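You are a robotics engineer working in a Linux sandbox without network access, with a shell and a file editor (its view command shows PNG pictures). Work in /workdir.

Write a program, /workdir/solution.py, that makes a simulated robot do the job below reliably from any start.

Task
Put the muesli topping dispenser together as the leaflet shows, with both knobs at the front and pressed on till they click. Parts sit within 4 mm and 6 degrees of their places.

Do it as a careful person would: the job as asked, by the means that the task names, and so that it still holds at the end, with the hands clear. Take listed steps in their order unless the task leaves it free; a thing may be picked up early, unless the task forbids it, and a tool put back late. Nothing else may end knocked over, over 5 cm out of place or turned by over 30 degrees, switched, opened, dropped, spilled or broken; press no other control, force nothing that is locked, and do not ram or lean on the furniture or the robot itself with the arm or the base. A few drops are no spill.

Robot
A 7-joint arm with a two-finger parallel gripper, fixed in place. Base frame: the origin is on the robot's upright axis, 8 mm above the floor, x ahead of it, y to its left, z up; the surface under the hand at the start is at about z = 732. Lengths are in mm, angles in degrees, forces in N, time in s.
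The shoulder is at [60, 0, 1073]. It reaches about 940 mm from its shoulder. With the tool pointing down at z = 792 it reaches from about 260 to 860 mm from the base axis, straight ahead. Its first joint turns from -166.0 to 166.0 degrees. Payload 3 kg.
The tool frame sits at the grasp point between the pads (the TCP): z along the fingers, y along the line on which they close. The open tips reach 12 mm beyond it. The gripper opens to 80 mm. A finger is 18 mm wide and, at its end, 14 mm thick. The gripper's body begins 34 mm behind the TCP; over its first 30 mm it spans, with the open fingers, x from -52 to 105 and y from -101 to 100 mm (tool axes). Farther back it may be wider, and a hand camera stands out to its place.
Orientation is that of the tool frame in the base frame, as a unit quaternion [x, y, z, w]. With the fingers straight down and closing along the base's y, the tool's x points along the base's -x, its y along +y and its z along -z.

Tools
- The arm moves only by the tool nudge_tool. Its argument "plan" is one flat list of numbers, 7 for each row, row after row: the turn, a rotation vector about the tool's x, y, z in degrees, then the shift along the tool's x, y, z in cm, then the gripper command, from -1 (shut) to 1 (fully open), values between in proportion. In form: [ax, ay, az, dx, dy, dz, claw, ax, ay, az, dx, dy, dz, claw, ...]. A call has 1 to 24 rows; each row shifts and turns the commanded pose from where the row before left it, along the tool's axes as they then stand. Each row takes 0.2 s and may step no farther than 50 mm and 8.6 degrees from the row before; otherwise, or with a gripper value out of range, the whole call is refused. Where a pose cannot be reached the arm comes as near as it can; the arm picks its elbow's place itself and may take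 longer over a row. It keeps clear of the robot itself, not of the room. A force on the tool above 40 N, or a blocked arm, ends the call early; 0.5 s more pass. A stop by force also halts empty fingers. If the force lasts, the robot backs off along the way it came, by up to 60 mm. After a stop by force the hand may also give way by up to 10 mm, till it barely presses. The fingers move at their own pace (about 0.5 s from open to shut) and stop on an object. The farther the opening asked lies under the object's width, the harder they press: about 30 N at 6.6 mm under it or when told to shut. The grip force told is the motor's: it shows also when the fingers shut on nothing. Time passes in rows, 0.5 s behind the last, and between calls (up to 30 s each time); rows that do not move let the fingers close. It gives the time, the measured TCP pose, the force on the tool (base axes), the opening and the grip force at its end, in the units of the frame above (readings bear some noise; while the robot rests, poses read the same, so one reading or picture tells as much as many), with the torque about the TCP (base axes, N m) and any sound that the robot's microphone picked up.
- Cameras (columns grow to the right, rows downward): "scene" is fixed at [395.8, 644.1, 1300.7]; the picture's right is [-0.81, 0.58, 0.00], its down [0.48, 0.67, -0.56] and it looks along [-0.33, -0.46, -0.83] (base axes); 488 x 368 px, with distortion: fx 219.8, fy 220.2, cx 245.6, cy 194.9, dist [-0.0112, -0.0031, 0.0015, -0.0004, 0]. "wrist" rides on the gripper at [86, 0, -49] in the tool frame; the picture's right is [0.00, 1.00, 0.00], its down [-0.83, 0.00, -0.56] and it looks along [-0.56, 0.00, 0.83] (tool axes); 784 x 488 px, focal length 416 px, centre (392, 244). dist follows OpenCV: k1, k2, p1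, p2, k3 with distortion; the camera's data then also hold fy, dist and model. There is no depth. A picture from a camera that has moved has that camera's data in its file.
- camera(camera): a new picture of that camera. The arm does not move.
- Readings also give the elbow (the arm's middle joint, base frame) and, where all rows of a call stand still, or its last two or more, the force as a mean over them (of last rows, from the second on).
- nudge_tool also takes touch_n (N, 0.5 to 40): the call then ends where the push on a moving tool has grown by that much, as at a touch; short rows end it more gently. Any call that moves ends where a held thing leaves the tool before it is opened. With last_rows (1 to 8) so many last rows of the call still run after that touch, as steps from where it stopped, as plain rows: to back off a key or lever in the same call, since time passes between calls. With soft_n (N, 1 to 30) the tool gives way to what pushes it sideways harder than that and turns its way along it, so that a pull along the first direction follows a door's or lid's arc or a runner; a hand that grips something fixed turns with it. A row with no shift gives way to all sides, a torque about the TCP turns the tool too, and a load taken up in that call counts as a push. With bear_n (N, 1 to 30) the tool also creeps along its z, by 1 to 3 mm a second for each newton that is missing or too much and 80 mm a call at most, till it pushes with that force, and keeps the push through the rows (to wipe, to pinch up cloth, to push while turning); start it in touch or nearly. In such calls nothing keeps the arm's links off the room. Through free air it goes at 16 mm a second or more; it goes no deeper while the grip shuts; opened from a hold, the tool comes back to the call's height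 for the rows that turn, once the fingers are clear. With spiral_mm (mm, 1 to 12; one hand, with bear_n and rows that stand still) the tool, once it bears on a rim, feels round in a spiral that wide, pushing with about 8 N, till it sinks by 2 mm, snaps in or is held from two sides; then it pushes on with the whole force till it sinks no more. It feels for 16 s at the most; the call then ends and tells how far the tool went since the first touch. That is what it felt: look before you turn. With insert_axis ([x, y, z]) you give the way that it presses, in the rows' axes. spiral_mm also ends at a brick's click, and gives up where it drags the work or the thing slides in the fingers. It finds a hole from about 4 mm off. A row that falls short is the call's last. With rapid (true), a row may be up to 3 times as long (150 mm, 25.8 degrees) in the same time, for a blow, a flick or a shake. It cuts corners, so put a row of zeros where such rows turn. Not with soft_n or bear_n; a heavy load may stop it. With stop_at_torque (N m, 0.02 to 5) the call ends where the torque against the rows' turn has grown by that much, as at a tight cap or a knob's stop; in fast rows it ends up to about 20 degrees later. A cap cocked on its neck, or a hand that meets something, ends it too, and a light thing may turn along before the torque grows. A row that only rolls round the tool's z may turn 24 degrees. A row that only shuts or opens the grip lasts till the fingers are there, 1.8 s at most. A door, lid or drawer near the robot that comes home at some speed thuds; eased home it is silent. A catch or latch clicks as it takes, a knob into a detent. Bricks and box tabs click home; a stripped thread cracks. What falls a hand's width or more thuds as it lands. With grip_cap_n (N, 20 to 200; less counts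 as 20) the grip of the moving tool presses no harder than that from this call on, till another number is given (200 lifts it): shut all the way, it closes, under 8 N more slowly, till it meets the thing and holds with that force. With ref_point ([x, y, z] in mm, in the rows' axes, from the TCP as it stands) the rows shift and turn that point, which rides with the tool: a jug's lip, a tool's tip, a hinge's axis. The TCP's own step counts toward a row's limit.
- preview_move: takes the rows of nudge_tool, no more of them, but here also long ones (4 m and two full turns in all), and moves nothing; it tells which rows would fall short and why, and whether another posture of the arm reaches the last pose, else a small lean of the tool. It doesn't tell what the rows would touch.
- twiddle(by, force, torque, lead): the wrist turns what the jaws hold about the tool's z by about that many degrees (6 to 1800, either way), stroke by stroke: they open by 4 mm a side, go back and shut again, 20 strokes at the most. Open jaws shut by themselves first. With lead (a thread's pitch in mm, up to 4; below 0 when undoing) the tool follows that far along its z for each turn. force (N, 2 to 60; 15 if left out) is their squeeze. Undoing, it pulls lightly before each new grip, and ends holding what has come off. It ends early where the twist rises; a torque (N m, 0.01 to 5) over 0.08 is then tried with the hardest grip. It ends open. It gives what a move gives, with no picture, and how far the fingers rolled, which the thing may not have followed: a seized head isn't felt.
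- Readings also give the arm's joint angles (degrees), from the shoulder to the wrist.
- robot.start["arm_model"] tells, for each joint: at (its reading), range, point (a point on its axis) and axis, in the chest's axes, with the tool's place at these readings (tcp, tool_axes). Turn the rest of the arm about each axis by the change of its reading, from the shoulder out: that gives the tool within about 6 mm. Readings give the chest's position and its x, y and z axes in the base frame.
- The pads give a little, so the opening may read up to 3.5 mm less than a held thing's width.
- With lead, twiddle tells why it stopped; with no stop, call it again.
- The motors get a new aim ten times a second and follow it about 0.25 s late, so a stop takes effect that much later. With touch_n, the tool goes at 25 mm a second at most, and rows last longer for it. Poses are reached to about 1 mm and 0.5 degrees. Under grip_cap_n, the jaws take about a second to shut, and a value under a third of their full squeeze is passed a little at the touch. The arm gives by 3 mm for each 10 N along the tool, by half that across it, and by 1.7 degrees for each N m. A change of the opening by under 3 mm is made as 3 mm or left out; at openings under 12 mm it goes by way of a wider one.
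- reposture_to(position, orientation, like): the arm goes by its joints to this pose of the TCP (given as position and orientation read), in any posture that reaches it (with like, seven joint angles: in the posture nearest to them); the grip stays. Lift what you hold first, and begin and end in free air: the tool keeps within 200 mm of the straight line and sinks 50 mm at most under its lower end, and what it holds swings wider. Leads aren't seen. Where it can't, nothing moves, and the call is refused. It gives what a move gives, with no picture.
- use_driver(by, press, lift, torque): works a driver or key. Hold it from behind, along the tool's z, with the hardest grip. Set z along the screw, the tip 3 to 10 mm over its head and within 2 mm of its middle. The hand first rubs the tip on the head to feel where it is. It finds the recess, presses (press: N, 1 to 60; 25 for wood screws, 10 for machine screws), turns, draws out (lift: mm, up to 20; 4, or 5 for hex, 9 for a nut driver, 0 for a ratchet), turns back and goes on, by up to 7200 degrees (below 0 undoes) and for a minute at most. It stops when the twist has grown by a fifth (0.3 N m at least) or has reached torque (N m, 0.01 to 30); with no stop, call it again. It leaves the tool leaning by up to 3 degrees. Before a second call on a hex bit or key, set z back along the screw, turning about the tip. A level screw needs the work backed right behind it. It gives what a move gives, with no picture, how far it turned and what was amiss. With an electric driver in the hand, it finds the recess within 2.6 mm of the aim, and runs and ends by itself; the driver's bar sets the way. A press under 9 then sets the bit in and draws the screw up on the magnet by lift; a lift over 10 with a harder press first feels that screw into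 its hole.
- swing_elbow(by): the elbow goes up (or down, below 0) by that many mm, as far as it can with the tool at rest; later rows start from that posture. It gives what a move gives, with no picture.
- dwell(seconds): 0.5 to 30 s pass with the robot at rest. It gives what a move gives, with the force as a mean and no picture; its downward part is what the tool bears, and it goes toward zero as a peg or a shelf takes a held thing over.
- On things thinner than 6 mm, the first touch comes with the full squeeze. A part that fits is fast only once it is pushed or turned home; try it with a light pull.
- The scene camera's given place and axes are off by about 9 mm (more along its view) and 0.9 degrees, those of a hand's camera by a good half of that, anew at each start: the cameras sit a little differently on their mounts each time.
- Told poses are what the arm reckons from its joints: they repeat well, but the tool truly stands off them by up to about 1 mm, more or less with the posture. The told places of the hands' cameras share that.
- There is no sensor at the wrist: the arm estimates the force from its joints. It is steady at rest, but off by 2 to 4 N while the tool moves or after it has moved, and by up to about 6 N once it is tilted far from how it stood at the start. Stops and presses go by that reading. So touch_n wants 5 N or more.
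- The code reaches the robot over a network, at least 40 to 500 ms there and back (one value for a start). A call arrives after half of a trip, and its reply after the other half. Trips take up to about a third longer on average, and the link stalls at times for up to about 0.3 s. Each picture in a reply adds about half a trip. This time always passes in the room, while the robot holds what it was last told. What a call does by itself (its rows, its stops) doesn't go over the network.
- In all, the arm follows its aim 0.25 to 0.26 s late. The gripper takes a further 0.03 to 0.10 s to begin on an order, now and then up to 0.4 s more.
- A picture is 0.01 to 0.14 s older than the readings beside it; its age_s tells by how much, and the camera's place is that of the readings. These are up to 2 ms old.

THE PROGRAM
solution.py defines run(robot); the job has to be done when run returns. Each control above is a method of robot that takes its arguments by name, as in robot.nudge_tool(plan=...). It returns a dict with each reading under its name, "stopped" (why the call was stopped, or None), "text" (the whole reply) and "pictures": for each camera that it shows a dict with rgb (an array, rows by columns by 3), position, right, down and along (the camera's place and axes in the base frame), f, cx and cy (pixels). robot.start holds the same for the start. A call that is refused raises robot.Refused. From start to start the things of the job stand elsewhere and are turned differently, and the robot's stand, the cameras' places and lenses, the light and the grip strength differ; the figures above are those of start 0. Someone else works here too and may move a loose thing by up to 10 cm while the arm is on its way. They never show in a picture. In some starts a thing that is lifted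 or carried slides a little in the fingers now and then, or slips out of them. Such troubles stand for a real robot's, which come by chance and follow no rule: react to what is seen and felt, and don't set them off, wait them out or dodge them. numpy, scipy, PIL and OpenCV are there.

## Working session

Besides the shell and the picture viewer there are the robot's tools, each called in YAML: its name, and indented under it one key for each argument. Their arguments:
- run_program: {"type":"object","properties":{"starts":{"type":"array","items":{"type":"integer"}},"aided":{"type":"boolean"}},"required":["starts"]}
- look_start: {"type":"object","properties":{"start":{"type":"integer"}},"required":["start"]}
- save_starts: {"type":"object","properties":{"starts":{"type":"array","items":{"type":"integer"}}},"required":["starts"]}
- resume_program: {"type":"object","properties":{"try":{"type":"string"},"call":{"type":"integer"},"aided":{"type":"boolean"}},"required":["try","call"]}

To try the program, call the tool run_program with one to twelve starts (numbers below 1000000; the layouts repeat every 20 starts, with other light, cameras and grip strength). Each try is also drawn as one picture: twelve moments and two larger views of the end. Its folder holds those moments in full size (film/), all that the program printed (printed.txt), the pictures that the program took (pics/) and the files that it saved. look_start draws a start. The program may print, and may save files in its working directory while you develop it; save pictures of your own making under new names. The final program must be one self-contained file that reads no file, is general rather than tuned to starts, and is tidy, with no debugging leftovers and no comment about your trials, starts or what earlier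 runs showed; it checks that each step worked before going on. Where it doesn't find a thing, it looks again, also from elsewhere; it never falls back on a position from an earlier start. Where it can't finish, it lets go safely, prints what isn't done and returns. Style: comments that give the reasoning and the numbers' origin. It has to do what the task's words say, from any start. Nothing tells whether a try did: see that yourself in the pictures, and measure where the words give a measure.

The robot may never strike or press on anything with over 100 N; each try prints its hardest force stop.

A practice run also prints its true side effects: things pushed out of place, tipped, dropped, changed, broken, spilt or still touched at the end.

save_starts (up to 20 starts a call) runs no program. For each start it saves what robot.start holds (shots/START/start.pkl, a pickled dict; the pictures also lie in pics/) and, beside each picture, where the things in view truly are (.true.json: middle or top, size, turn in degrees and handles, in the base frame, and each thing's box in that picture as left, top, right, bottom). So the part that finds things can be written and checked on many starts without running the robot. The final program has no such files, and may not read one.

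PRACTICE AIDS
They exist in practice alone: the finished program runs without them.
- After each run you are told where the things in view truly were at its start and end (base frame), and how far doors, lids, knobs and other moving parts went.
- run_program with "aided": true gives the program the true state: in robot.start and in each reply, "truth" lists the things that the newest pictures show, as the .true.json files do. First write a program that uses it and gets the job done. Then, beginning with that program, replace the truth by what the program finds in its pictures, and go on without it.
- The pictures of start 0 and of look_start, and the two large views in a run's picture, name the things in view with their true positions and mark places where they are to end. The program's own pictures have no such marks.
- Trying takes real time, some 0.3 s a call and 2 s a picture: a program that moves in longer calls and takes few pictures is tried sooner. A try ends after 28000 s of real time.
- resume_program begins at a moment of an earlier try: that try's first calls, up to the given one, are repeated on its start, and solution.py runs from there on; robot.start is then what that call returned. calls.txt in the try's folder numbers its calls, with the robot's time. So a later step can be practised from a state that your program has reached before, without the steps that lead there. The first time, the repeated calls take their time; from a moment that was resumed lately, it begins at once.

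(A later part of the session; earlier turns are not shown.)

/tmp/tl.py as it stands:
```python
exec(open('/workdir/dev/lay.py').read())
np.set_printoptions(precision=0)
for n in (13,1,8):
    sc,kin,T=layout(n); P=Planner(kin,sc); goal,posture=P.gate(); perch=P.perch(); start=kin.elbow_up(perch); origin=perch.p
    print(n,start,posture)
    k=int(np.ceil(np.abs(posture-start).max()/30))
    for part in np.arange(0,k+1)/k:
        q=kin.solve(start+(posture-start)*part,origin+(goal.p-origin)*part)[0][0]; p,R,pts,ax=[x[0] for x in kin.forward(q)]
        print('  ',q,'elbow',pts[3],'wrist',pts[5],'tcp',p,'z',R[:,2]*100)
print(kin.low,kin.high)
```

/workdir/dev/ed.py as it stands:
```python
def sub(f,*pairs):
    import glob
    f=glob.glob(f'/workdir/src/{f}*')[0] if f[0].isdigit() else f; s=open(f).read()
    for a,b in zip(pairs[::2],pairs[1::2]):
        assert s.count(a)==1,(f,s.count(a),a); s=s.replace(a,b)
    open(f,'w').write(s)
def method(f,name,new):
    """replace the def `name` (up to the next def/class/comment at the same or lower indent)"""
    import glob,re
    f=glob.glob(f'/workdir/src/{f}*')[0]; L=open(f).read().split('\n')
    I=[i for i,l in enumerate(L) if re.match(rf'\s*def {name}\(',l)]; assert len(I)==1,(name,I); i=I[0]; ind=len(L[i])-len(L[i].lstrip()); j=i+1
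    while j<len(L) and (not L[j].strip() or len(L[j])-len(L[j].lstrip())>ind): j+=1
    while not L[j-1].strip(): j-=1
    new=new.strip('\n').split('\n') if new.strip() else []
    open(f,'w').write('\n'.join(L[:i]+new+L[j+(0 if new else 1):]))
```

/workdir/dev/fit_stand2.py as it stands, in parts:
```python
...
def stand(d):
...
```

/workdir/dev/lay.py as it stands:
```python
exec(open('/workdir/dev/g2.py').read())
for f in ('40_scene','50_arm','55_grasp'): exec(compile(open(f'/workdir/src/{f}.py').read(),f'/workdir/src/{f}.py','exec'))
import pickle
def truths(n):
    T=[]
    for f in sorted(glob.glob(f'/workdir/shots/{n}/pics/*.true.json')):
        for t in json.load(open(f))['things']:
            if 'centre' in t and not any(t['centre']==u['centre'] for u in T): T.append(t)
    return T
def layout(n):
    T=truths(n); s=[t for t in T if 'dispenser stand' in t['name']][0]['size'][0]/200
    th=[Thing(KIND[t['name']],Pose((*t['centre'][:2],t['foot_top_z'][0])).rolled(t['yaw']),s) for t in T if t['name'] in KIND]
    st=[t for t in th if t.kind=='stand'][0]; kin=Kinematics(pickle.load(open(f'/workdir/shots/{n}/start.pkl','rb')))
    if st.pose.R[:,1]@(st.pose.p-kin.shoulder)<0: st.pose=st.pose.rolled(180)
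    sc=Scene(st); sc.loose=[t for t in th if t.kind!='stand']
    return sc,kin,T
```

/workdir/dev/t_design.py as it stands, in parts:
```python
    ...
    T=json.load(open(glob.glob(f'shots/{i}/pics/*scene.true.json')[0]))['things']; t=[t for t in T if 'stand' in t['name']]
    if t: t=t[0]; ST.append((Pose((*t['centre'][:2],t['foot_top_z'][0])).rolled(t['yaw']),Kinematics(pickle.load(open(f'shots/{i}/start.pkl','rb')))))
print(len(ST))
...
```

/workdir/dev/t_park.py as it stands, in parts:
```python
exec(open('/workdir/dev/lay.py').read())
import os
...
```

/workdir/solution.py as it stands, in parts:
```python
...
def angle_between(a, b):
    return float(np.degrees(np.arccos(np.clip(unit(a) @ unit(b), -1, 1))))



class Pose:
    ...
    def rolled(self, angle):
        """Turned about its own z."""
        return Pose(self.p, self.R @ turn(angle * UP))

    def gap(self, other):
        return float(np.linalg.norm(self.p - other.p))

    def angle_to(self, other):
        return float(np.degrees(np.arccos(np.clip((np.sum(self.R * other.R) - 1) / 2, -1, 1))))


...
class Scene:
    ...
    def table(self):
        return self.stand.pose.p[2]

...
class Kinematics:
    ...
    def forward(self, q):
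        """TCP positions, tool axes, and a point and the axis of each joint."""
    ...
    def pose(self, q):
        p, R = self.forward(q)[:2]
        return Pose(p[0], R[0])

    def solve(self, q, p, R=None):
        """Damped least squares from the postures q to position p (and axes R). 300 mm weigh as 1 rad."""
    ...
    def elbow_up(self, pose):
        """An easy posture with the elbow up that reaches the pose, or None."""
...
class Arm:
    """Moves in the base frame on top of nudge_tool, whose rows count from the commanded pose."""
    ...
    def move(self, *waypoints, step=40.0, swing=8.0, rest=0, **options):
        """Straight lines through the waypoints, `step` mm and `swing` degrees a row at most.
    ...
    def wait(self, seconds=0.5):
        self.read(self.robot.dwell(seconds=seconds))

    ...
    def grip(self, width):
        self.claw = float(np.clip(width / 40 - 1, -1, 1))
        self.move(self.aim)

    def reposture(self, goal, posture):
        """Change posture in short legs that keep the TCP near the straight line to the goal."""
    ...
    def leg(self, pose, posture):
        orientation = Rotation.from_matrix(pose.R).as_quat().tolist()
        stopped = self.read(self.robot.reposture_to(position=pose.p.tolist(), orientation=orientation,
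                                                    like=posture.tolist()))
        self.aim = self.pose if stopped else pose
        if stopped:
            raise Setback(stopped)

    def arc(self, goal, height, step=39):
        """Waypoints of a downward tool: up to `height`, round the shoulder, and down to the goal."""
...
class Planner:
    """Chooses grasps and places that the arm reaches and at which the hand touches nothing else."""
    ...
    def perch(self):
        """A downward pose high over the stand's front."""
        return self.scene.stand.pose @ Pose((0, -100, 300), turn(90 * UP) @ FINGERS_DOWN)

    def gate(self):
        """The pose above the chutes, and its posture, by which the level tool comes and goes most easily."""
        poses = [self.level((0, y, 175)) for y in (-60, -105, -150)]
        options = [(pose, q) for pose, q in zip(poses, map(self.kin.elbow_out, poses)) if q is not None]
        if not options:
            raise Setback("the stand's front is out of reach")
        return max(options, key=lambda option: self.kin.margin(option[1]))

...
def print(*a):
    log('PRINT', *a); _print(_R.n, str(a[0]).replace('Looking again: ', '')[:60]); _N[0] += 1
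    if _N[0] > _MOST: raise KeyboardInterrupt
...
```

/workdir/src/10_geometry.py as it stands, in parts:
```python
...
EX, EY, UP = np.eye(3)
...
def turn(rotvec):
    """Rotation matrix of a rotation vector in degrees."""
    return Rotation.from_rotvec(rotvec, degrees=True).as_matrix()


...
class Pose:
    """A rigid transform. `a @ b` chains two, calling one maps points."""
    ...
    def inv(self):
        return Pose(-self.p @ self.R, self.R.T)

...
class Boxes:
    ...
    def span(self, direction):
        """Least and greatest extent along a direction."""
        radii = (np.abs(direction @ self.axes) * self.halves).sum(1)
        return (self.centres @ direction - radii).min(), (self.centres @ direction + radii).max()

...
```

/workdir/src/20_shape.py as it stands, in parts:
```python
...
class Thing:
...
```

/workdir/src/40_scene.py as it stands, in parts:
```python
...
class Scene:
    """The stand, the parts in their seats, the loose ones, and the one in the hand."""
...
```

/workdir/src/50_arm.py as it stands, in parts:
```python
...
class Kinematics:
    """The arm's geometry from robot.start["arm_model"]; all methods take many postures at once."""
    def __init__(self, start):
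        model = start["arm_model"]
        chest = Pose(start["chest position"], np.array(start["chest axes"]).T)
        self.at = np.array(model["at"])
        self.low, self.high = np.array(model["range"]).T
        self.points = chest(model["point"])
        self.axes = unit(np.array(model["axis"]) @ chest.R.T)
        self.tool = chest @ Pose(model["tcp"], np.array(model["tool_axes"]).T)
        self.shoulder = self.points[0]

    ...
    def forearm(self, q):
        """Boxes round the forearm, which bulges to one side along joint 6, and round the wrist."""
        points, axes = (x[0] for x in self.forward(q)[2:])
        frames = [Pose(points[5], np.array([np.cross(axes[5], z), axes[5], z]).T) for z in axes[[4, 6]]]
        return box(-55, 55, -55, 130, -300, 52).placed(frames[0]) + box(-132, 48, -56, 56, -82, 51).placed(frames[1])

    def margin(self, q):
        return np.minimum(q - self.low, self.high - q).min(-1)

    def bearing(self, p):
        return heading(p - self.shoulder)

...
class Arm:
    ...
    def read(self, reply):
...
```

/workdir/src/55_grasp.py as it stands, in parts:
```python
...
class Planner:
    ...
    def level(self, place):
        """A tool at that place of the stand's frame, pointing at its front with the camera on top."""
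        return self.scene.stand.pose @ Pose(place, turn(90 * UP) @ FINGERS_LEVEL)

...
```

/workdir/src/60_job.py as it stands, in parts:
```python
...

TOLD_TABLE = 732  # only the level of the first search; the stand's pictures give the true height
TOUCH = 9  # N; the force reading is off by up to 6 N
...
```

View /workdir/runs/023_start8/film.png

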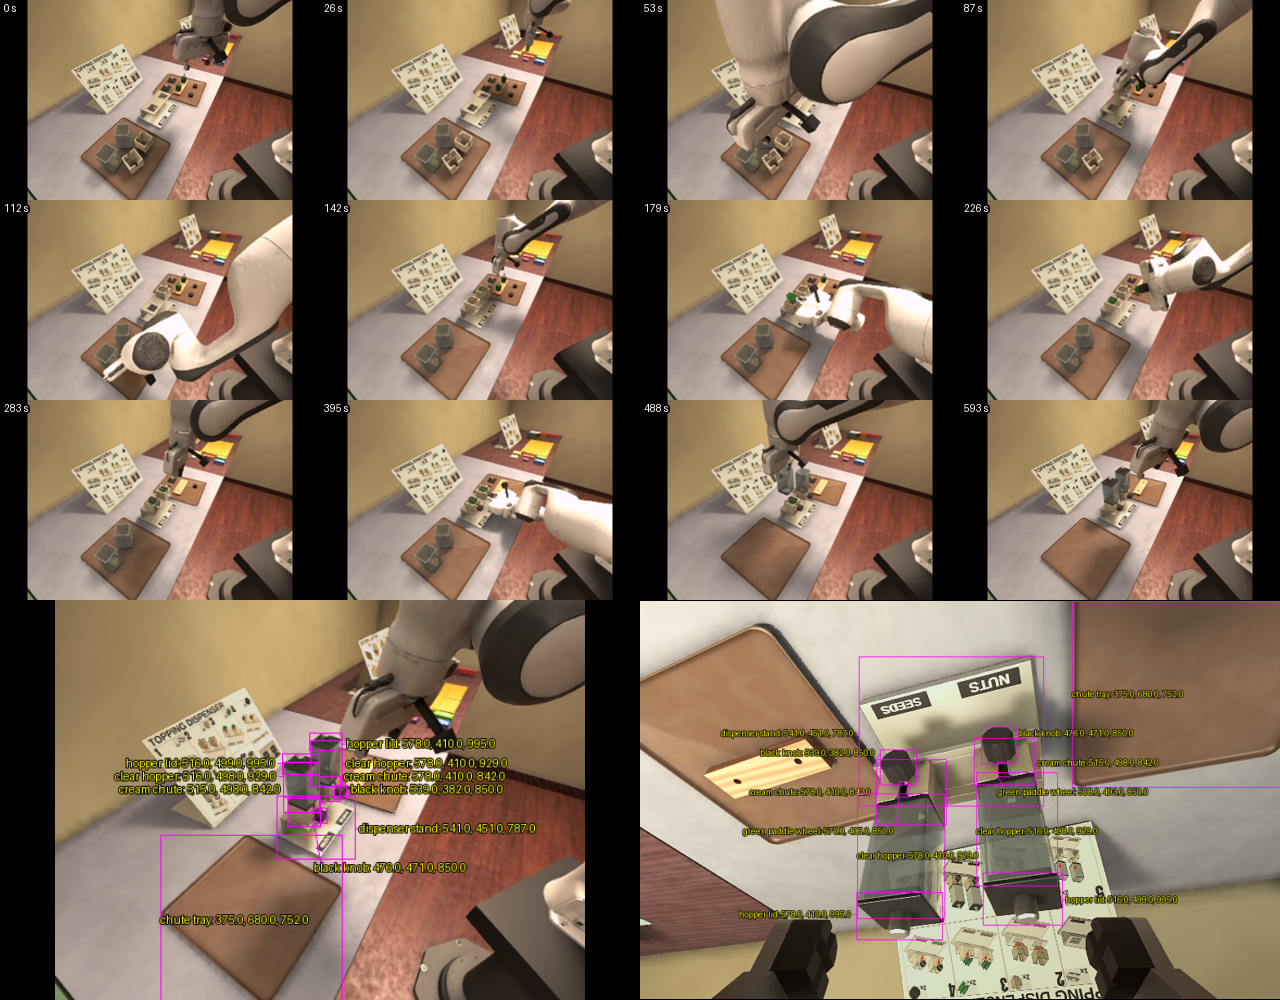

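```bash
cd /workdir && cat >> dev/lay.py <<'EOF'
def run_scene(r,i=-1):
    m=json.load(open(f'/workdir/runs/{r}/meta.json')); m=[x for x in m if 'things' in x][i]
    th=[Thing(k,Pose(p,R),s) for k,p,R,s in m['things']]; sc=Scene(th[0]); sc.loose=th[1:]
    return sc,Kinematics(pickle.load(open(f'/workdir/shots/{int(r[9:])%20}/start.pkl','rb')))
EOF
sed -i 's/for n in (13,1,8):/for n in (33,1,8):/; s/sc,kin,T=layout(n)/sc,kin=run_scene(f"023_start{n}")/' /tmp/tl.py; python3 /tmp/tl.py
```

```text
33 [  3. -31.   0. 155.   0.  56.   8.] [ -56.  -84.  120.  165. -136.   39.   69.]
   [  3. -31.   0. 155.   0.  56.   8.] elbow [ -33.   -4. 1386.] wrist [ 331.   13. 1240.] tcp [ 419.   17. 1033.] z [   0.    0. -100.]
   [-10. -30.  25. 160. -27.  48.  20.] elbow [ -26.   50. 1384.] wrist [ 316.   78. 1193.] tcp [ 427.   16. 1008.] z [ 16. -50. -85.]
   [-28. -32.  51. 164. -54.  39.  32.] elbow [ -20.  116. 1368.] wrist [ 298.  105. 1138.] tcp [434.  15. 983.] z [ 41. -72. -55.]
   [-49. -45.  80. 165. -81.  33.  44.] elbow [ -19.  215. 1305.] wrist [ 289.  126. 1079.] tcp [442.  15. 958.] z [ 67. -71. -20.]
   [ -57.  -68.  106.  165. -109.   34.   57.] elbow [ -40.  295. 1173.] wrist [273. 137. 994.] tcp [450.  14. 933.] z [ 91. -41.   9.]
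   [ -56.  -84.  120.  165. -136.   39.   69.] elbow [ -61.  303. 1064.] wrist [259. 113. 939.] tcp [458.  13. 908.] z [100.  -9.  -0.]
1 [ 51. -21.   0. 147.   0.  55.   8.] [ -19.  -83.  115.  157. -142.   43.   66.]
   [ 51. -21.   0. 147.   0.  55.   8.] elbow [  37.  -29. 1398.] wrist [ 263.  252. 1242.] tcp [ 318.  321. 1035.] z [   0.    0. -100.]
   [ 36. -20.  24. 151. -28.  47.  20.] elbow [  12.    6. 1396.] wrist [ 214.  280. 1200.] tcp [ 324.  326. 1010.] z [ 44. -19. -88.]
   [ 15. -21.  49. 155. -57.  39.  31.] elbow [ -17.   44. 1387.] wrist [ 188.  283. 1152.] tcp [330. 332. 985.] z [ 75. -15. -65.]
   [-11. -35.  80. 157. -86.  32.  43.] elbow [ -90.  113. 1340.] wrist [ 166.  291. 1101.] tcp [335. 337. 960.] z [ 94.   2. -33.]
   [ -20.  -64.  104.  156. -115.   36.   54.] elbow [-189.  174. 1193.] wrist [ 132.  295. 1002.] tcp [342. 343. 935.] z [92. 38.  7.]
   [ -19.  -83.  115.  157. -142.   43.   66.] elbow [-216.  174. 1080.] wrist [141. 266. 946.] tcp [347. 348. 910.] z [73. 68. -0.]
8 [ 45.   4.   0. 118.   0.  58.   9.] [ -37.  -71.  109.  149. -146.   46.   53.]
   [ 45.   4.   0. 118.   0.  58.   9.] elbow [ 133.   72. 1383.] wrist [ 397.  331. 1253.] tcp [ 460.  393. 1046.] z [   0.    0. -100.]
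   [ 28.   2.  22. 125. -29.  52.  18.] elbow [ 125.   69. 1386.] wrist [ 350.  343. 1216.] tcp [ 452.  387. 1021.] z [ 33. -18. -93.]
   [  7.   1.  45. 134. -59.  44.  27.] elbow [ 118.   66. 1388.] wrist [ 318.  328. 1175.] tcp [443. 382. 996.] z [ 61. -16. -77.]
   [-28.  -0.  76. 141. -89.  30.  35.] elbow [ 115.   62. 1389.] wrist [ 320.  290. 1144.] tcp [435. 376. 971.] z [ 74.   7. -67.]
   [ -41.  -49.  104.  144. -119.   37.   44.] elbow [ -78.  226. 1264.] wrist [ 225.  338. 1041.] tcp [427. 370. 946.] z [97. 22. -4.]
   [ -37.  -71.  109.  149. -146.   46.   53.] elbow [-138.  248. 1151.] wrist [209. 303. 974.] tcp [419. 364. 921.] z [82. 57.  0.]
[-164.  -99. -164.    6. -164.  -33. -209.] [164.  99. 164. 174. 164. 179. 119.]
```

```bash
cd /workdir && sed -n 144,163p runs/023_start33/calls.txt | tr '\n' ';'; cat > dev/exp1.py <<'EOF'

np.set_printoptions(suppress=True, precision=0, linewidth=220)
def run(robot):
    arm=Arm(robot); kin=arm.kin
    sc=Scene(Thing('stand',Pose((519,8,732)).rolled(-95),0.96)); P=Planner(kin,sc)
    goal,posture=P.gate(); perch=P.perch()
    arm.move(*arm.arc(perch,1050)); arm.wait()
    def go(q,tag=''):
        q=np.array(q,float)
        try: arm.leg(kin.pose(q),q); print(tag,'ok ',q,arm.joints-q); return True
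        except robot.Refused as e: print(tag,'REF',q,kin.pose(q).p,str(e)[:60]); return False
    start=arm.joints; origin=arm.pose.p; done=[start]
    for part in np.arange(1,13)/12:
        q=kin.solve(start+(posture-start)*part,origin+(goal.p-origin)*part)[0][0]
        if go(q): done.append(q)
    for q in done[::-1][1:]: go(q,'back')
    for j4 in (130,140,150,155,160,165):
        base=np.array([3,-50,0,j4,0,50,8.]); 
        q=arm.joints
        for part in (.33,.66,1): go(q+(base-q)*part,'to')
        done=[base]
        for j5 in (-20,-40,-60,-80,-100,-120,-140):
            q=base.copy(); q[4]=j5
            if not go(q,'j4=%d'%j4): break
            done.append(q)
        for q in done[::-1][1:]: arm.leg(kin.pose(q),q)
EOF
cat src/[1-5]*.py dev/exp1.py > solution.py
```

```text
144 239.2 s camera;145 242.1 s nudge_tool;146 243.2 s nudge_tool;147 244.7 s nudge_tool;148 249.1 s nudge_tool;149 250.6 s nudge_tool;150 252.3 s reposture_to;151 253.9 s reposture_to;152 256.1 s dwell;153 259.1 s nudge_tool;154 260.6 s nudge_tool;155 262.2 s reposture_to;156 263.9 s reposture_to;157 266.0 s dwell;158 269.0 s nudge_tool;159 270.5 s nudge_tool;160 272.1 s reposture_to;161 273.7 s reposture_to;162 275.8 s dwell;163 278.7 s nudge_tool;
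```

run_program:
  starts: [33]
  aided: true

```text
start 33: the program ran to its end; ended at 162 s after 123 calls; force stops 0; side effects: none; picture: runs/024_start33/film.png
truly, at the start (base frame, mm): cream chute middle [481.0, 351.0, 771.0], turned 14.0 degrees; green paddle wheel middle [473.0, -217.0, 781.0], turned -94.0 degrees; clear hopper middle [555.0, 308.0, 791.0], turned -16.0 degrees; hopper lid middle [570.0, -224.0, 751.0], turned -94.0 degrees; cream chute middle [481.0, 244.0, 771.0], turned 32.0 degrees; green paddle wheel middle [466.0, -315.0, 781.0], turned -94.0 degrees; clear hopper middle [571.0, 235.0, 791.0], turned -102.0 degrees; hopper lid middle [562.0, -322.0, 751.0], turned -94.0 degrees; black knob middle [376.0, -210.0, 748.0], turned 86.0 degrees; black knob middle [369.0, -307.0, 748.0], turned 86.0 degrees; chute tray middle [522.0, 300.0, 739.0], turned -102.0 degrees
truly, at the end (base frame, mm): cream chute middle [481.0, 351.0, 771.0], turned 14.0 degrees; green paddle wheel middle [473.0, -217.0, 781.0], turned -94.0 degrees; clear hopper middle [555.0, 308.0, 791.0], turned -16.0 degrees; hopper lid middle [570.0, -224.0, 751.0], turned -94.0 degrees; cream chute middle [481.0, 244.0, 771.0], turned 32.0 degrees; green paddle wheel middle [466.0, -315.0, 781.0], turned -94.0 degrees; clear hopper middle [571.0, 235.0, 791.0], turned -102.0 degrees; hopper lid middle [562.0, -322.0, 751.0], turned -94.0 degrees; black knob middle [376.0, -210.0, 748.0], turned 86.0 degrees; dispenser stand middle [519.0, 8.0, 770.0], turned -95.0 degrees; wheel rest middle [469.0, -266.0, 745.0], turned -94.0 degrees; wheel tray middle [469.0, -266.0, 739.0], turned -94.0 degrees
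120.   50.    8.] [-1.  0.  1. -0.  0. -0.  0.]
j4=150 ok  [   3.  -50.    0.  150. -140.   50.    8.] [-1.  0.  0.  0.  0.  0.  0.]
to ok  [  3. -50.   0. 152.   0.  50.   8.] [ 0. -0. -0.  0.  0. -0.  0.]
to ok  [  3. -50.   0. 153.   0.  50.   8.] [-0.  0.  0.  0.  0. -0.  0.]
to ok  [  3. -50.   0. 155.   0.  50.   8.] [-0. -0.  0.  0.  0. -0.  0.]
j4=155 ok  [  3. -50.   0. 155. -20.  50.   8.] [-0.  0.  0.  0.  0.  0. -0.]
j4=155 ok  [  3. -50.   0. 155. -40.  50.   8.] [-1.  0.  1.  0.  1. -0. -1.]
j4=155 ok  [  3. -50.   0. 155. -60.  50.   8.] [-1.  0.  1.  0.  0. -1. -0.]
j4=155 ok  [  3. -50.   0. 155. -80.  50.   8.] [-1. -0.  0.  0.  0. -1. -0.]
j4=155 ok  [   3.  -50.    0.  155. -100.   50.    8.] [ 0. -0.  0.  0. -0. -0.  0.]
j4=155 ok  [   3.  -50.    0.  155. -120.   50.    8.] [-0. -0.  0.  0. -0. -0.  0.]
j4=155 ok  [   3.  -50.    0.  155. -140.   50.    8.] [-0. -0.  0.  0. -0. -1.  0.]
to ok  [  3. -50.  -0. 157.   0.  50.   8.] [ 0. -0. -0.  0. -0. -0.  0.]
to ok  [  3. -50.  -0. 158.   0.  50.   8.] [ 0.  0. -0.  0.  0. -0. -0.]
to ok  [  3. -50.   0. 160.   0.  50.   8.] [-0. -0.  0.  0.  0. -0. -0.]
j4=160 ok  [  3. -50.   0. 160. -20.  50.   8.] [-0. -0.  0.  0.  0. -0. -0.]
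j4=160 ok  [  3. -50.   0. 160. -40.  50.   8.] [-1.  0.  0.  0.  0. -0. -0.]
j4=160 ok  [  3. -50.   0. 160. -60.  50.   8.] [-1.  0.  1.  0.  1. -0. -1.]
j4=160 ok  [  3. -50.   0. 160. -80.  50.   8.] [-1.  0.  1.  0.  0. -1. -0.]
j4=160 ok  [   3.  -50.    0.  160. -100.   50.    8.] [-2.  0.  1. -0.  1. -1.  0.]
j4=160 ok  [   3.  -50.    0.  160. -120.   50.    8.] [-1.  0.  1.  0. -0. -1.  1.]
j4=160 ok  [   3.  -50.    0.  160. -140.   50.    8.] [-0.  0.  0. -0.  0. -0.  0.]
to ok  [  3. -50.  -0. 162.  -0.  50.   8.] [ 0.  0. -0.  0. -0. -0.  0.]
to ok  [  3. -50.  -0. 163.  -0.  50.   8.] [ 0. -0. -0.  0. -0. -0.  0.]
to ok  [  3. -50.   0. 165.   0.  50.   8.] [ 0. -0. -1.  0. -0. -0.  0.]
j4=165 ok  [  3. -50.   0. 165. -20.  50.   8.] [-0.  0.  0.  0.  1.  0. -1.]
j4=165 ok  [  3. -50.   0. 165. -40.  50.   8.] [-1.  0.  1.  0.  1. -0. -0.]
j4=165 ok  [  3. -50.   0. 165. -60.  50.   8.] [-2.  0.  1.  0.  1. -1. -0.]
j4=165 ok  [  3. -50.   0. 165. -80.  50.   8.] [-1. -0.  1.  0.  0. -1.  0.]
j4=165 ok  [   3.  -50.    0.  165. -100.   50.    8.] [-2.  0.  1.  0.  0. -1.  0.]
j4=165 ok  [   3.  -50.    0.  165. -120.   50.    8.] [ 0.  0. -0.  0. -0.  0.  0.]
j4=165 ok  [   3.  -50.    0.  165. -140.   50.    8.] [-1.  0.  0. -0.  0. -0.  0.]
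```

```bash
cd /workdir && head -24 runs/024_start33/printed.txt; grep REF runs/024_start33/printed.txt | tail -5
```

```text
 ok  [ 22. -32. -14. 158. -27.  54.  25.] [-1.  0.  1.  0.  1. -0. -0.]
 ok  [ 14. -30.  -3. 160. -37.  50.  29.] [-1. -0.  1.  0.  0. -0. -0.]
 ok  [  6. -29.   9. 162. -47.  47.  33.] [ 1.  0. -1.  0. -0.  0.  0.]
 ok  [ -5. -28.  21. 164. -57.  42.  37.] [-0.  0.  0. -0.  0.  0.  0.]
 ok  [-16. -28.  35. 165. -66.  39.  41.] [ 1.  0. -1.  0. -0.  0.  0.]
 ok  [-29. -30.  49. 166. -76.  36.  45.] [ 1.  1. -1. -0. -1.  1.  0.]
 REF [-41. -35.  65. 166. -86.  32.  49.] [442.  15. 959.] it found no way there; nothing moved
 REF [-52. -46.  83. 165. -96.  30.  53.] [446.  14. 949.] it found no way there; nothing moved
 REF [ -56.  -59.   97.  165. -106.   31.   57.] [449.  14. 938.] it found no way there; nothing moved
 REF [ -57.  -70.  107.  165. -117.   34.   61.] [452.  14. 928.] it found no way there; nothing moved
 REF [ -57.  -78.  115.  165. -127.   36.   65.] [456.  13. 917.] it found no way there; nothing moved
 ok  [ -56.  -84.  120.  165. -136.   39.   69.] [-2.  4. -1.  1.  0.  3. -4.]
back ok  [-29. -30.  49. 166. -76.  36.  45.] [ 2.  1. -1. -0. -1.  1.  0.]
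back ok  [-16. -28.  35. 165. -66.  39.  41.] [ 1.  0. -1.  0. -1.  0.  1.]
back ok  [ -5. -28.  21. 164. -57.  42.  37.] [-0.  0.  0. -0.  0.  0. -0.]
back ok  [  6. -29.   9. 162. -47.  47.  33.] [ 1.  0. -1. -0.  0.  0. -0.]
back ok  [ 14. -30.  -3. 160. -37.  50.  29.] [-1.  0.  1.  0.  0. -0. -0.]
back ok  [ 22. -32. -14. 158. -27.  54.  25.] [-2.  0.  1.  0.  1. -0. -1.]
back ok  [ 28. -34. -25. 155. -16.  58.  21.] [-1.  0.  0.  0.  0. -0. -0.]
to ok  [ 20. -39. -17. 147. -11.  55.  17.] [ 1. -0. -1. -0. -1.  0.  0.]
to ok  [ 11. -45.  -8. 138.  -5.  53.  12.] [-1. -0.  1.  0.  1. -0. -1.]
to ok  [  3. -50.   0. 130.   0.  50.   8.] [-0.  0.  0. -0.  0.  0.  0.]
j4=130 ok  [  3. -50.   0. 130. -20.  50.   8.] [-1.  0.  0.  0.  1. -0. -0.]
j4=130 ok  [  3. -50.   0. 130. -40.  50.   8.] [-1.  0.  0.  0.  1. -0. -0.]
 REF [-41. -35.  65. 166. -86.  32.  49.] [442.  15. 959.] it found no way there; nothing moved
 REF [-52. -46.  83. 165. -96.  30.  53.] [446.  14. 949.] it found no way there; nothing moved
 REF [ -56.  -59.   97.  165. -106.   31.   57.] [449.  14. 938.] it found no way there; nothing moved
 REF [ -57.  -70.  107.  165. -117.   34.   61.] [452.  14. 928.] it found no way there; nothing moved
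 REF [ -57.  -78.  115.  165. -127.   36.   65.] [456.  13. 917.] it found no way there; nothing moved
```

```bash
cd /workdir && cat > /tmp/tl.py <<'EOF'
exec(open('/workdir/dev/lay.py').read())
np.set_printoptions(precision=0)
print([np.round(pickle.load(open(f'shots/{i}/start.pkl','rb'))['pictures']['scene']['position']).astype(int).tolist() for i in range(20)])
rng=np.random.default_rng(0)
for n in (33,1):
    sc,kin=run_scene(f"023_start{n}"); P=Planner(kin,sc); I=sc.stand.pose.inv(); print(n,I(kin.shoulder))
    for pitch in (0,10,20):
      for pl in ((52,-50,98),(52,-82,98),(-52,-82,98),(0,-110,98)):
        g=P.level(pl); g=Pose(g.p,g.R@turn(-pitch*EY)); assert g.R[2,2]<=1e-6
        seeds=np.array([kin.bearing(g.p)-85,78,55,145,140,62,-58])+rng.normal(0,25,(600,7))
        q,ok=kin.solve(seeds,g.p,g.R); q=q[ok]; q=q[q[:,4]>0]; m=kin.margin(q); c=np.array([kin.forearm(x).span(UP)[0]-sc.table for x in q])
        out=''
        for need in (-100,0,20,40,60):
            s=c>need
            out+=' | %2.0f/%3.0f'%(m[s].max(),c[s][m[s].argmax()]) if s.any() else ' | -'
        s=c>30
        print(pitch,pl,out,q[s][m[s].argmax()] if s.any() else '')
EOF
python3 /tmp/tl.py
```

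```text
[[396, 644, 1301], [53, 644, 1307], [53, 645, 1474], [398, 498, 1465], [56, 646, 1468], [222, 644, 1304], [398, 644, 1320], [400, 647, 1302], [58, 646, 1320], [397, 647, 1472], [219, 497, 1464], [218, 647, 1476], [223, 644, 1466], [221, 644, 1460], [218, 649, 1472], [226, 646, 1316], [52, 646, 1314], [396, 494, 1478], [218, 649, 1474], [398, 499, 1472]]
33 [  47. -456.  340.]
0 (52, -50, 98)  | 15/-14 | 13/  0 | 12/ 20 | - | - [-74.  45.  39. 164. 145.  92. -34.]
0 (52, -82, 98)  | 12/-18 | 10/  0 |  8/ 20 | - | - [-73.  44.  34. 168. 141.  96. -35.]
0 (-52, -82, 98)  | 11/-20 |  8/  0 |  6/ 20 | - | - 
0 (0, -110, 98)  |  9/-24 |  6/  0 |  3/ 20 | - | - 
10 (52, -50, 98)  | 14/ 14 | 14/ 14 | 13/ 20 | 11/ 40 |  6/ 60 [-109.   72.   53.  162.  144.   59.  -63.]
10 (52, -82, 98)  | 11/ 10 | 11/ 10 |  9/ 20 |  7/ 40 |  3/ 60 [-114.   70.   50.  166.  139.   58.  -63.]
10 (-52, -82, 98)  |  8/  2 |  8/  2 |  6/ 20 |  5/ 40 | - [-82.  68.  48. 169. 153.  88. -61.]
10 (0, -110, 98)  |  7/ -4 |  6/  0 |  4/ 20 | - | - [-103.   69.   43.  171.  138.   72.  -64.]
20 (52, -50, 98)  |  4/ 34 |  4/ 34 |  4/ 34 |  4/ 40 |  3/ 60 [-117.   81.   56.  161.  160.   49.  -82.]
20 (52, -82, 98)  |  8/ 33 |  8/ 33 |  8/ 33 |  8/ 40 |  7/ 60 [-123.   79.   53.  166.  156.   47.  -82.]
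20 (-52, -82, 98)  |  6/ 21 |  6/ 21 |  6/ 21 |  3/ 40 | - [-101.   86.   49.  168.  157.   72.  -83.]
20 (0, -110, 98)  |  5/  8 |  5/  8 |  3/ 21 | - | - [-118.   80.   46.  171.  151.   58.  -83.]
1 [  60. -508.  338.]
0 (52, -50, 98)  | 20/ -7 | 20/  0 | 18/ 20 | - | - [-22.  47.  44. 158. 153.  88. -34.]
0 (52, -82, 98)  | 17/-13 | 15/  0 | 14/ 20 | - | - [-23.  46.  41. 162. 150.  92. -34.]
0 (-52, -82, 98)  | 16/-11 | 15/  0 |  6/ 20 | - | - 
0 (0, -110, 98)  | 13/-18 | 11/  0 |  9/ 20 | - | - [ -9.  46.  39. 167. 159. 104. -34.]
10 (52, -50, 98)  | 14/ 17 | 14/ 17 | 14/ 20 | 11/ 40 | - [-52.  74.  57. 156. 152.  61. -64.]
10 (52, -82, 98)  | 15/ 17 | 15/ 17 | 15/ 20 | 13/ 40 | - [-56.  73.  55. 160. 148.  61. -64.]
10 (-52, -82, 98)  | 13/ 11 | 13/ 11 |  9/ 20 | - | - [-31.  71.  54. 162. 160.  85. -62.]
10 (0, -110, 98)  | 11/  7 | 11/  7 |  9/ 20 |  8/ 40 | - [-47.  71.  51. 165. 149.  75. -64.]
20 (52, -50, 98)  | - | - | - | - | - 
20 (52, -82, 98)  | - | - | - | - | - 
20 (-52, -82, 98)  |  2/ 22 |  2/ 22 |  2/ 22 | - | - 
20 (0, -110, 98)  |  6/ 17 |  6/ 17 |  6/ 21 | - | - [-59.  84.  53. 165. 160.  62. -83.]
```

```bash
cd /workdir && cat > /tmp/tl.py <<'EOF'
exec(open('/workdir/dev/lay.py').read())
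np.set_printoptions(precision=0)
rng=np.random.default_rng(0)
sc,kin=run_scene(f"023_start33")
for sx,sy in ((0,-440),(47,-456),(-60,-470),(60,-508),(-80,-520),(100,-560),(0,-560),(-80,-628),(91,-653),(0,-700)):
    sc.stand.pose=Pose(kin.shoulder).rolled(-60)@Pose((-sx,-sy,-338)); P=Planner(kin,sc); out=''
    for pitch in (0,5,10,15):
      out+=' |'
      for pl in ((52,-45,98),(52,-82,98),(-52,-82,98),(0,-110,98),(-52,-39,160),(52,-39,160)):
        g=P.level(pl); g=Pose(g.p,g.R@turn(-pitch*EY))
        seeds=np.array([kin.bearing(g.p)-85,78,55,145,140,62,-58])+rng.normal(0,15,(60,7))
        q,ok=kin.solve(seeds,g.p,g.R); q=q[ok]; q=q[q[:,4]>0]; m=kin.margin(q)
        out+=' %2.0f/%3.0f'%(m.max(),kin.forearm(q[m.argmax()]).span(UP)[0]-sc.table) if len(q) else '    -  '
    print('%4d %4d'%(sx,sy),out)
EOF
python3 /tmp/tl.py; grep -h " level" runs/02[0-2]*/log.txt | cut -c1-170
```

```text
   0 -440  | 16/ -9 12/ -9  9/-21  7/-17  7/ 38 11/ 48 | 15/  3 12/ -0  7/ -2  5/  1  6/ 52 11/ 54 | 15/ 14 11/ 13  6/ 13  4/ 15  5/ 65 11/ 71 | 15/ 30 11/ 17  5/ 14  4/ 21  2/ 69  5/132
  47 -456  | 15/-13 12/-17 11/-20  8/-21  9/ 38 11/ 39 | 15/  0 10/  2  9/ -6  7/ -8  8/ 50 11/ 53 | 14/ 16 10/ 13  8/  3  5/  9  7/ 61  8/ 78 | 12/ 31  9/ 26  7/ 11  4/ 16  2/ 66    -  
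 -60 -470  | 22/  8 18/  6 13/-16 12/ -6 13/ 41 19/ 59 | 22/ 18 18/ 16 13/ -3 12/  3 12/ 55 19/ 68 | 22/ 28 18/ 23 12/ 12 12/ 10  7/ 73 16/114 | 18/ 71 18/ 36 11/ 13 11/ 33    -   12/140
  60 -508  | 21/ -6 17/-13 16/-11 13/-17 14/ 42 17/ 45 | 20/ 10 16/  2 15/  4 12/ -2  8/ 52 11/ 58 | 13/ 19 15/ 17 12/ 12 11/  7  3/ 57  3/ 62 |  6/ 15 10/ 24  7/ 15 10/ 14    -      -  
 -80 -520  | 29/ 21 24/ 15 19/ -7 18/ -1 20/ 50 26/ 71 | 29/ 33 25/ 26 19/  6 18/ 11 12/ 58 21/104 | 22/ 55 25/ 36 18/ 19 18/ 22  3/ 82 15/122 | 16/ 72 19/ 73  9/ 38 16/ 53    -   11/143
 100 -560  | 19/ -5 22/ -4 15/ -7 18/ -6  9/ 41 13/ 42 | 14/  4 17/  6 11/  1 16/  6  3/ 50  7/ 54 |  8/ 11 11/ 13  7/  7 11/ 11    -      -   |    -    4/ 14  2/ 14  6/ 14    -      -  
   0 -560  | 25/  7 25/  4 21/ -3 19/ -7 13/ 43 18/ 51 | 19/ 11 22/ 14 16/  7 19/  7  7/ 55 10/ 67 | 11/ 22 15/ 23 11/ 14 15/ 18    -    2/ 92 |  3/ 51  7/ 50  4/ 10  7/ 13    -      -  
 -80 -628  | 26/ 23 29/ 24 21/  1 27/ 13 13/ 47 20/ 69 | 21/ 25 23/ 26 15/  8 21/ 16  5/ 56 13/103 | 14/ 54 16/ 55  8/ 13 13/ 34    -    8/121 |  8/ 73 10/ 74    -    6/ 70    -    5/145
  91 -653  | 14/ -7 16/ -7 11/-12 15/ -9  6/ 39  9/ 41 |  9/  3 11/  2  7/  1 10/  4    -    2/ 52 |  2/ 13  4/ 12  2/  5  5/  7    -      -   |    -      -      -      -      -      -  
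   0 -700  | 17/  5 19/  4 13/ -8 17/ -3  7/ 41 11/ 49 | 12/  8 13/  8  8/  2 12/  4    -    3/ 66 |  3/ 21  5/ 21  2/  8  5/ 13    -      -   |    -      -      -      -      -      -  
227   level [-45.   83.4  59.9 135.8 143.1  54.4 -58.5] margin 16 wrist [  26.6 -269.5  143. ] bulge [  89.1 -270.5   40.5] elbow [ 234.8 -544.5  330.8]
275   level [-52.8  80.9  61.7 130.4 136.   43.5 -48.9] margin 18 wrist [ 115.  -267.7  155.6] bulge [ 194.  -268.5   65.3] elbow [ 243.2 -585.8  347. ]
193   level [-47.6  83.6  57.2 143.  142.8  61.7 -62.2] margin 15 wrist [  30.  -268.4  135. ] bulge [  85.9 -269.    28.8] elbow [ 278.5 -507.2  323.6]
274   level [-57.5  80.9  58.9 138.8 135.3  50.3 -52.8] margin 18 wrist [ 118.5 -267.   142.7] bulge [ 190.8 -265.7   47. ] elbow [ 288.9 -560.5  340.6]
196   level [-51.3  82.9  54.4 149.7 135.4  56.6 -61.6] margin 16 wrist [  26.9 -270.6  139.7] bulge [  83.7 -271.2   34. ] elbow [ 253.4 -530.   328.5]
246   level [-59.2  76.4  58.  144.7 128.9  46.2 -47.5] margin 23 wrist [ 115.4 -270.1  157.6] bulge [ 196.3 -270.5   68.9] elbow [ 250.6 -572.2  369. ]
202   level [-27.8  87.8  62.1 134.2 155.9  75.1 -68.3] margin 8 wrist [  26.1 -273.7  137. ] bulge [  70.8 -274.6   25.6] elbow [ 339.9 -444.1  300.7]
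251   level [-42.5  83.9  61.7 135.4 150.5  62.6 -63.2] margin 14 wrist [ 131.8 -273.7  144. ] bulge [ 186.4 -274.5   37.2] elbow [ 386.7 -513.9  321.8]
```

```bash
cd /workdir && for r in 020_start1 021_start1 021_start33; do echo == $r; grep -E "STOP|INSTALL|PRINT|reposture" runs/$r/log.txt | sed -n 3,12p | cut -c1-210; done; ls runs/021_start1 runs/021_start1/film
```

```text
== 020_start1
105 INSTALL ('wheel', -1)
113   reposture [-55.5  84.2  60.2 162.4 146.9  66.9 -74.7]
133   reposture [ 33.9 -21.2   0.6 146.4   0.2  54.8  -8.3]
144 INSTALL ('wheel', 1)
151   reposture [-55.5  84.2  60.4 162.3 146.8  66.5 -74.4]
170   reposture [ 33.5 -21.3   1.  146.7   0.6  54.5  -8.6]
181 INSTALL ('knob', -1)
188   reposture [-55.6  84.1  60.6 162.4 147.1  66.4 -74.6]
220   reposture [ 33.6 -21.4   0.8 146.7   0.6  54.6  -8.9]
231 INSTALL ('knob', 1)
== 021_start1
 87 STOP nudge_tool stopped in row 12: the force on the tool changed by as much as was asked; the commanded pose now lies on the row's line, as far along as the tool got [0.4 0.2 2.7]
105 INSTALL ('wheel', -1)
113   reposture [-55.7  84.1  60.3 162.3 146.8  66.3 -74.3]
132   reposture [ 33.5 -21.3   1.  146.5   0.6  54.9  -8.4]
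143 INSTALL ('wheel', 1)
150   reposture [-55.6  84.3  60.4 162.5 147.1  66.7 -74.7]
171   reposture [ 33.9 -21.3   0.7 146.5   0.1  54.7  -8.2]
179 PRINT Looking again: something has been moved.
201 STOP nudge_tool stopped in row 10: the force on the tool changed by as much as was asked; the commanded pose now lies on the row's line, as far along as the tool got [-1.9  0.2  2.8]
201 PRINT Looking again: the fingers have missed the knob.
== 021_start33
112 INSTALL ('chute', -1)
141 INSTALL ('wheel', -1)
148   reposture [-116.3   85.1   53.1  168.9  137.8   60.3  -77. ]
156 STOP nudge_tool stopped in row 13: the arm was blocked (forearm on something outside); the commanded pose is now the measured one [-3.3 -1.3 -1.9]
162 STOP nudge_tool stopped in row 13: the arm was blocked (forearm on something outside); the commanded pose is now the measured one [-2.7 -1.8  0.7]
170 STOP nudge_tool stopped in row 4: the force on the tool changed by as much as was asked; the commanded pose now lies on the row's line, as far along as the tool got [-2.1 -0.5 -0.5]
176 STOP nudge_tool stopped in row 8: the force on the tool changed by as much as was asked; the commanded pose now lies on the row's line, as far along as the tool got [-2.5 -1.  -0.6]
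182 STOP nudge_tool stopped in row 10: the force on the tool changed by as much as was asked; the commanded pose now lies on the row's line, as far along as the tool got [-2.3 -1.  -0.6]
183 PRINT Looking again: the wheel doesn't go in.
184 INSTALL ('wheel', -1)
runs/021_start1:
calls.txt
film
film.png
log.txt
meta.json
pics
printed.txt
solution.py

runs/021_start1/film:
00_0s.png
01_24s.png
02_42s.png
03_72s.png
04_97s.png
05_122s.png
06_146s.png
07_189s.png
08_237s.png
09_293s.png
10_346s.png
11_419s.png
```

View /workdir/runs/021_start1/film.png

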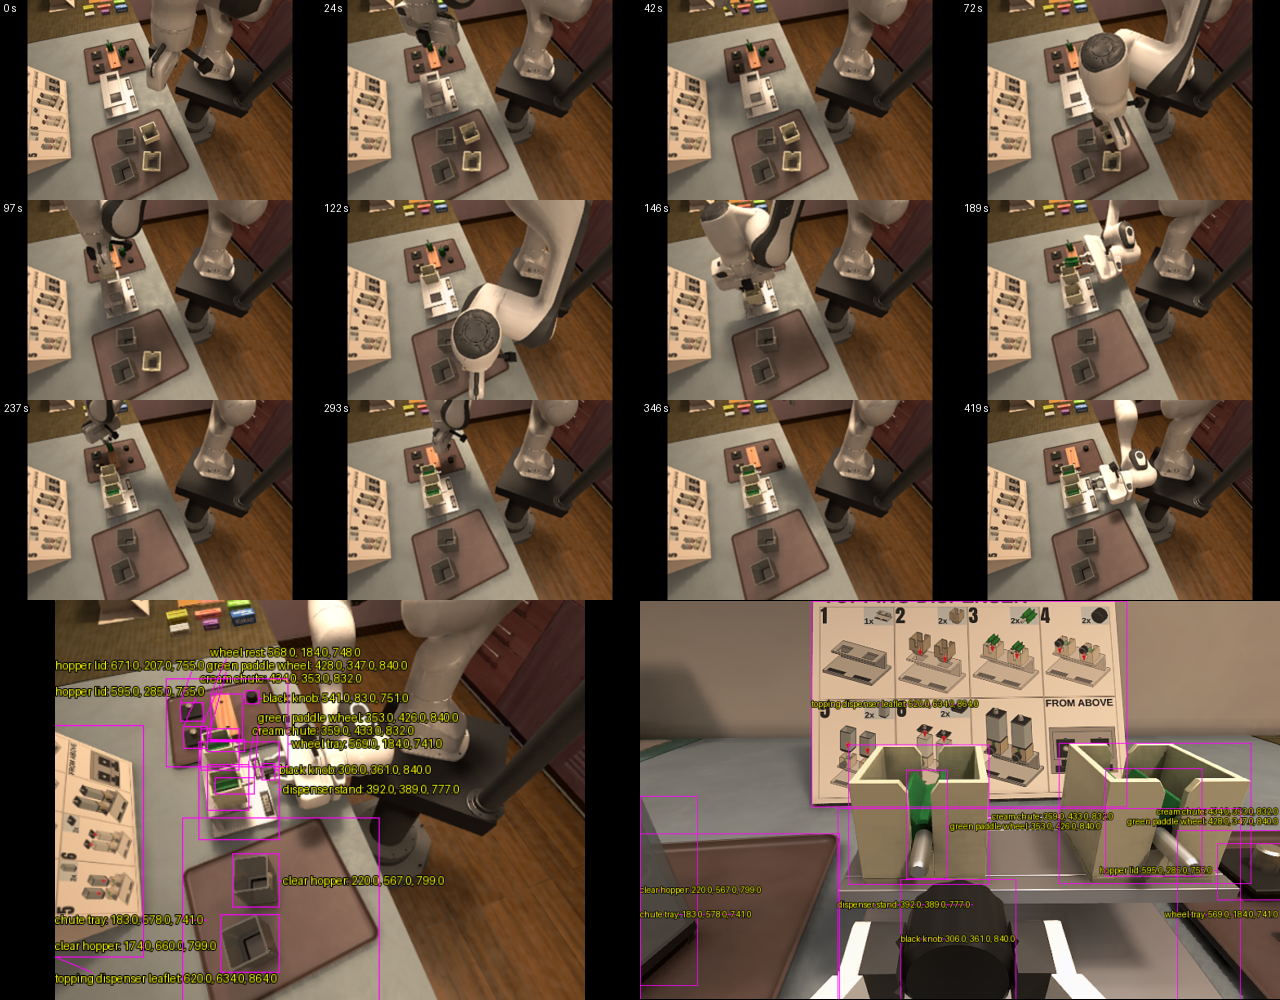

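```bash
cd /workdir && python3 - <<'EOF'
exec(open('dev/ed.py').read())
method('50','elbow_out','''
    def elbow_out(self, pose):
        """The posture for a level tool that points away, or None: wrist flipped, elbow out to the right."""
        seeds = np.array([self.bearing(pose.p) - 85, 78, 55, 145, 140, 62, -58])
        q, arrived = self.solve(seeds + np.random.default_rng(0).normal(0, 15, (40, 7)), pose.p, pose.R)
        heights = self.forward(q)[2][:, :, 2] - pose.p[2]
        # Elbow and wrist have to stay above the tool, which itself is clear of the table.
        q = q[arrived & (heights[:, 3] > 80) & (heights[:, 4] > 0) & (q[:, 4] > 0)]
        return q[self.margin(q).argmax()] if len(q) else None
''')
EOF
cat > dev/exp1.py <<'EOF'

np.set_printoptions(suppress=True, precision=0, linewidth=220)
def run(robot):
    arm=Arm(robot); kin=arm.kin; F=open('log.txt','w')
    c=[t['centre'] for t in robot.start['truth'] if t['name']=='cream chute'][0]
    x,y,z,yaw,s={481:(519,8,732,-95,.96),111:(392,389,735,-47,1.05),296:(541,450,746,-55,1.04)}[round(c[0])]
    sc=Scene(Thing('stand',Pose((x,y,z)).rolled(yaw),s)); P=Planner(kin,sc); I=sc.stand.pose.inv()
    goal,posture=P.gate(); perch=P.perch()
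    arm.move(*arm.arc(perch,1050)); arm.wait(); arm.grip(20)
    def rep(tag):
        p,a=(x[0] for x in kin.forward(arm.joints)[2:])
        print(tag,arm.joints,'m %.0f alpha %.0f clr %.0f elbow %.0f err %.1f %.1f'%(kin.margin(arm.joints),angle_between(a[5],-UP),kin.forearm(arm.joints).span(UP)[0]-z,p[3][2]-z,arm.pose.gap(arm.aim),arm.pose.angle_to(arm.aim)),file=F)
    def go(pl):
        st=arm.move(P.level(pl),step=20,rest=3); rep(str(pl)+str(st or ''))
    def sw(by):
        try: r=robot.swing_elbow(by=by); arm.read(r); rep('swing %d'%by)
        except robot.Refused as e: print(e,file=F)
    arm.reposture(goal,posture); rep('gate')
    go((0,-75,165)); go((52,-60,160)); go((52,-60,120)); sw(30); sw(30); sw(30); go((52,-60,100)); sw(30); sw(30); go((52,-45,100)); go((52,-80,100)); go((0,-110,100));go((-52,-80,100)); go((-52,-60,100));sw(60); go((-52,-50,100)); go((-52,-50,160)); sw(100); go((-52,-50,100))
    arm.move(goal,step=20); arm.reposture(perch,kin.elbow_up(perch)); F.close()
EOF
cat src/[1-5]*.py dev/exp1.py > solution.py
```

```text
(no output)
```

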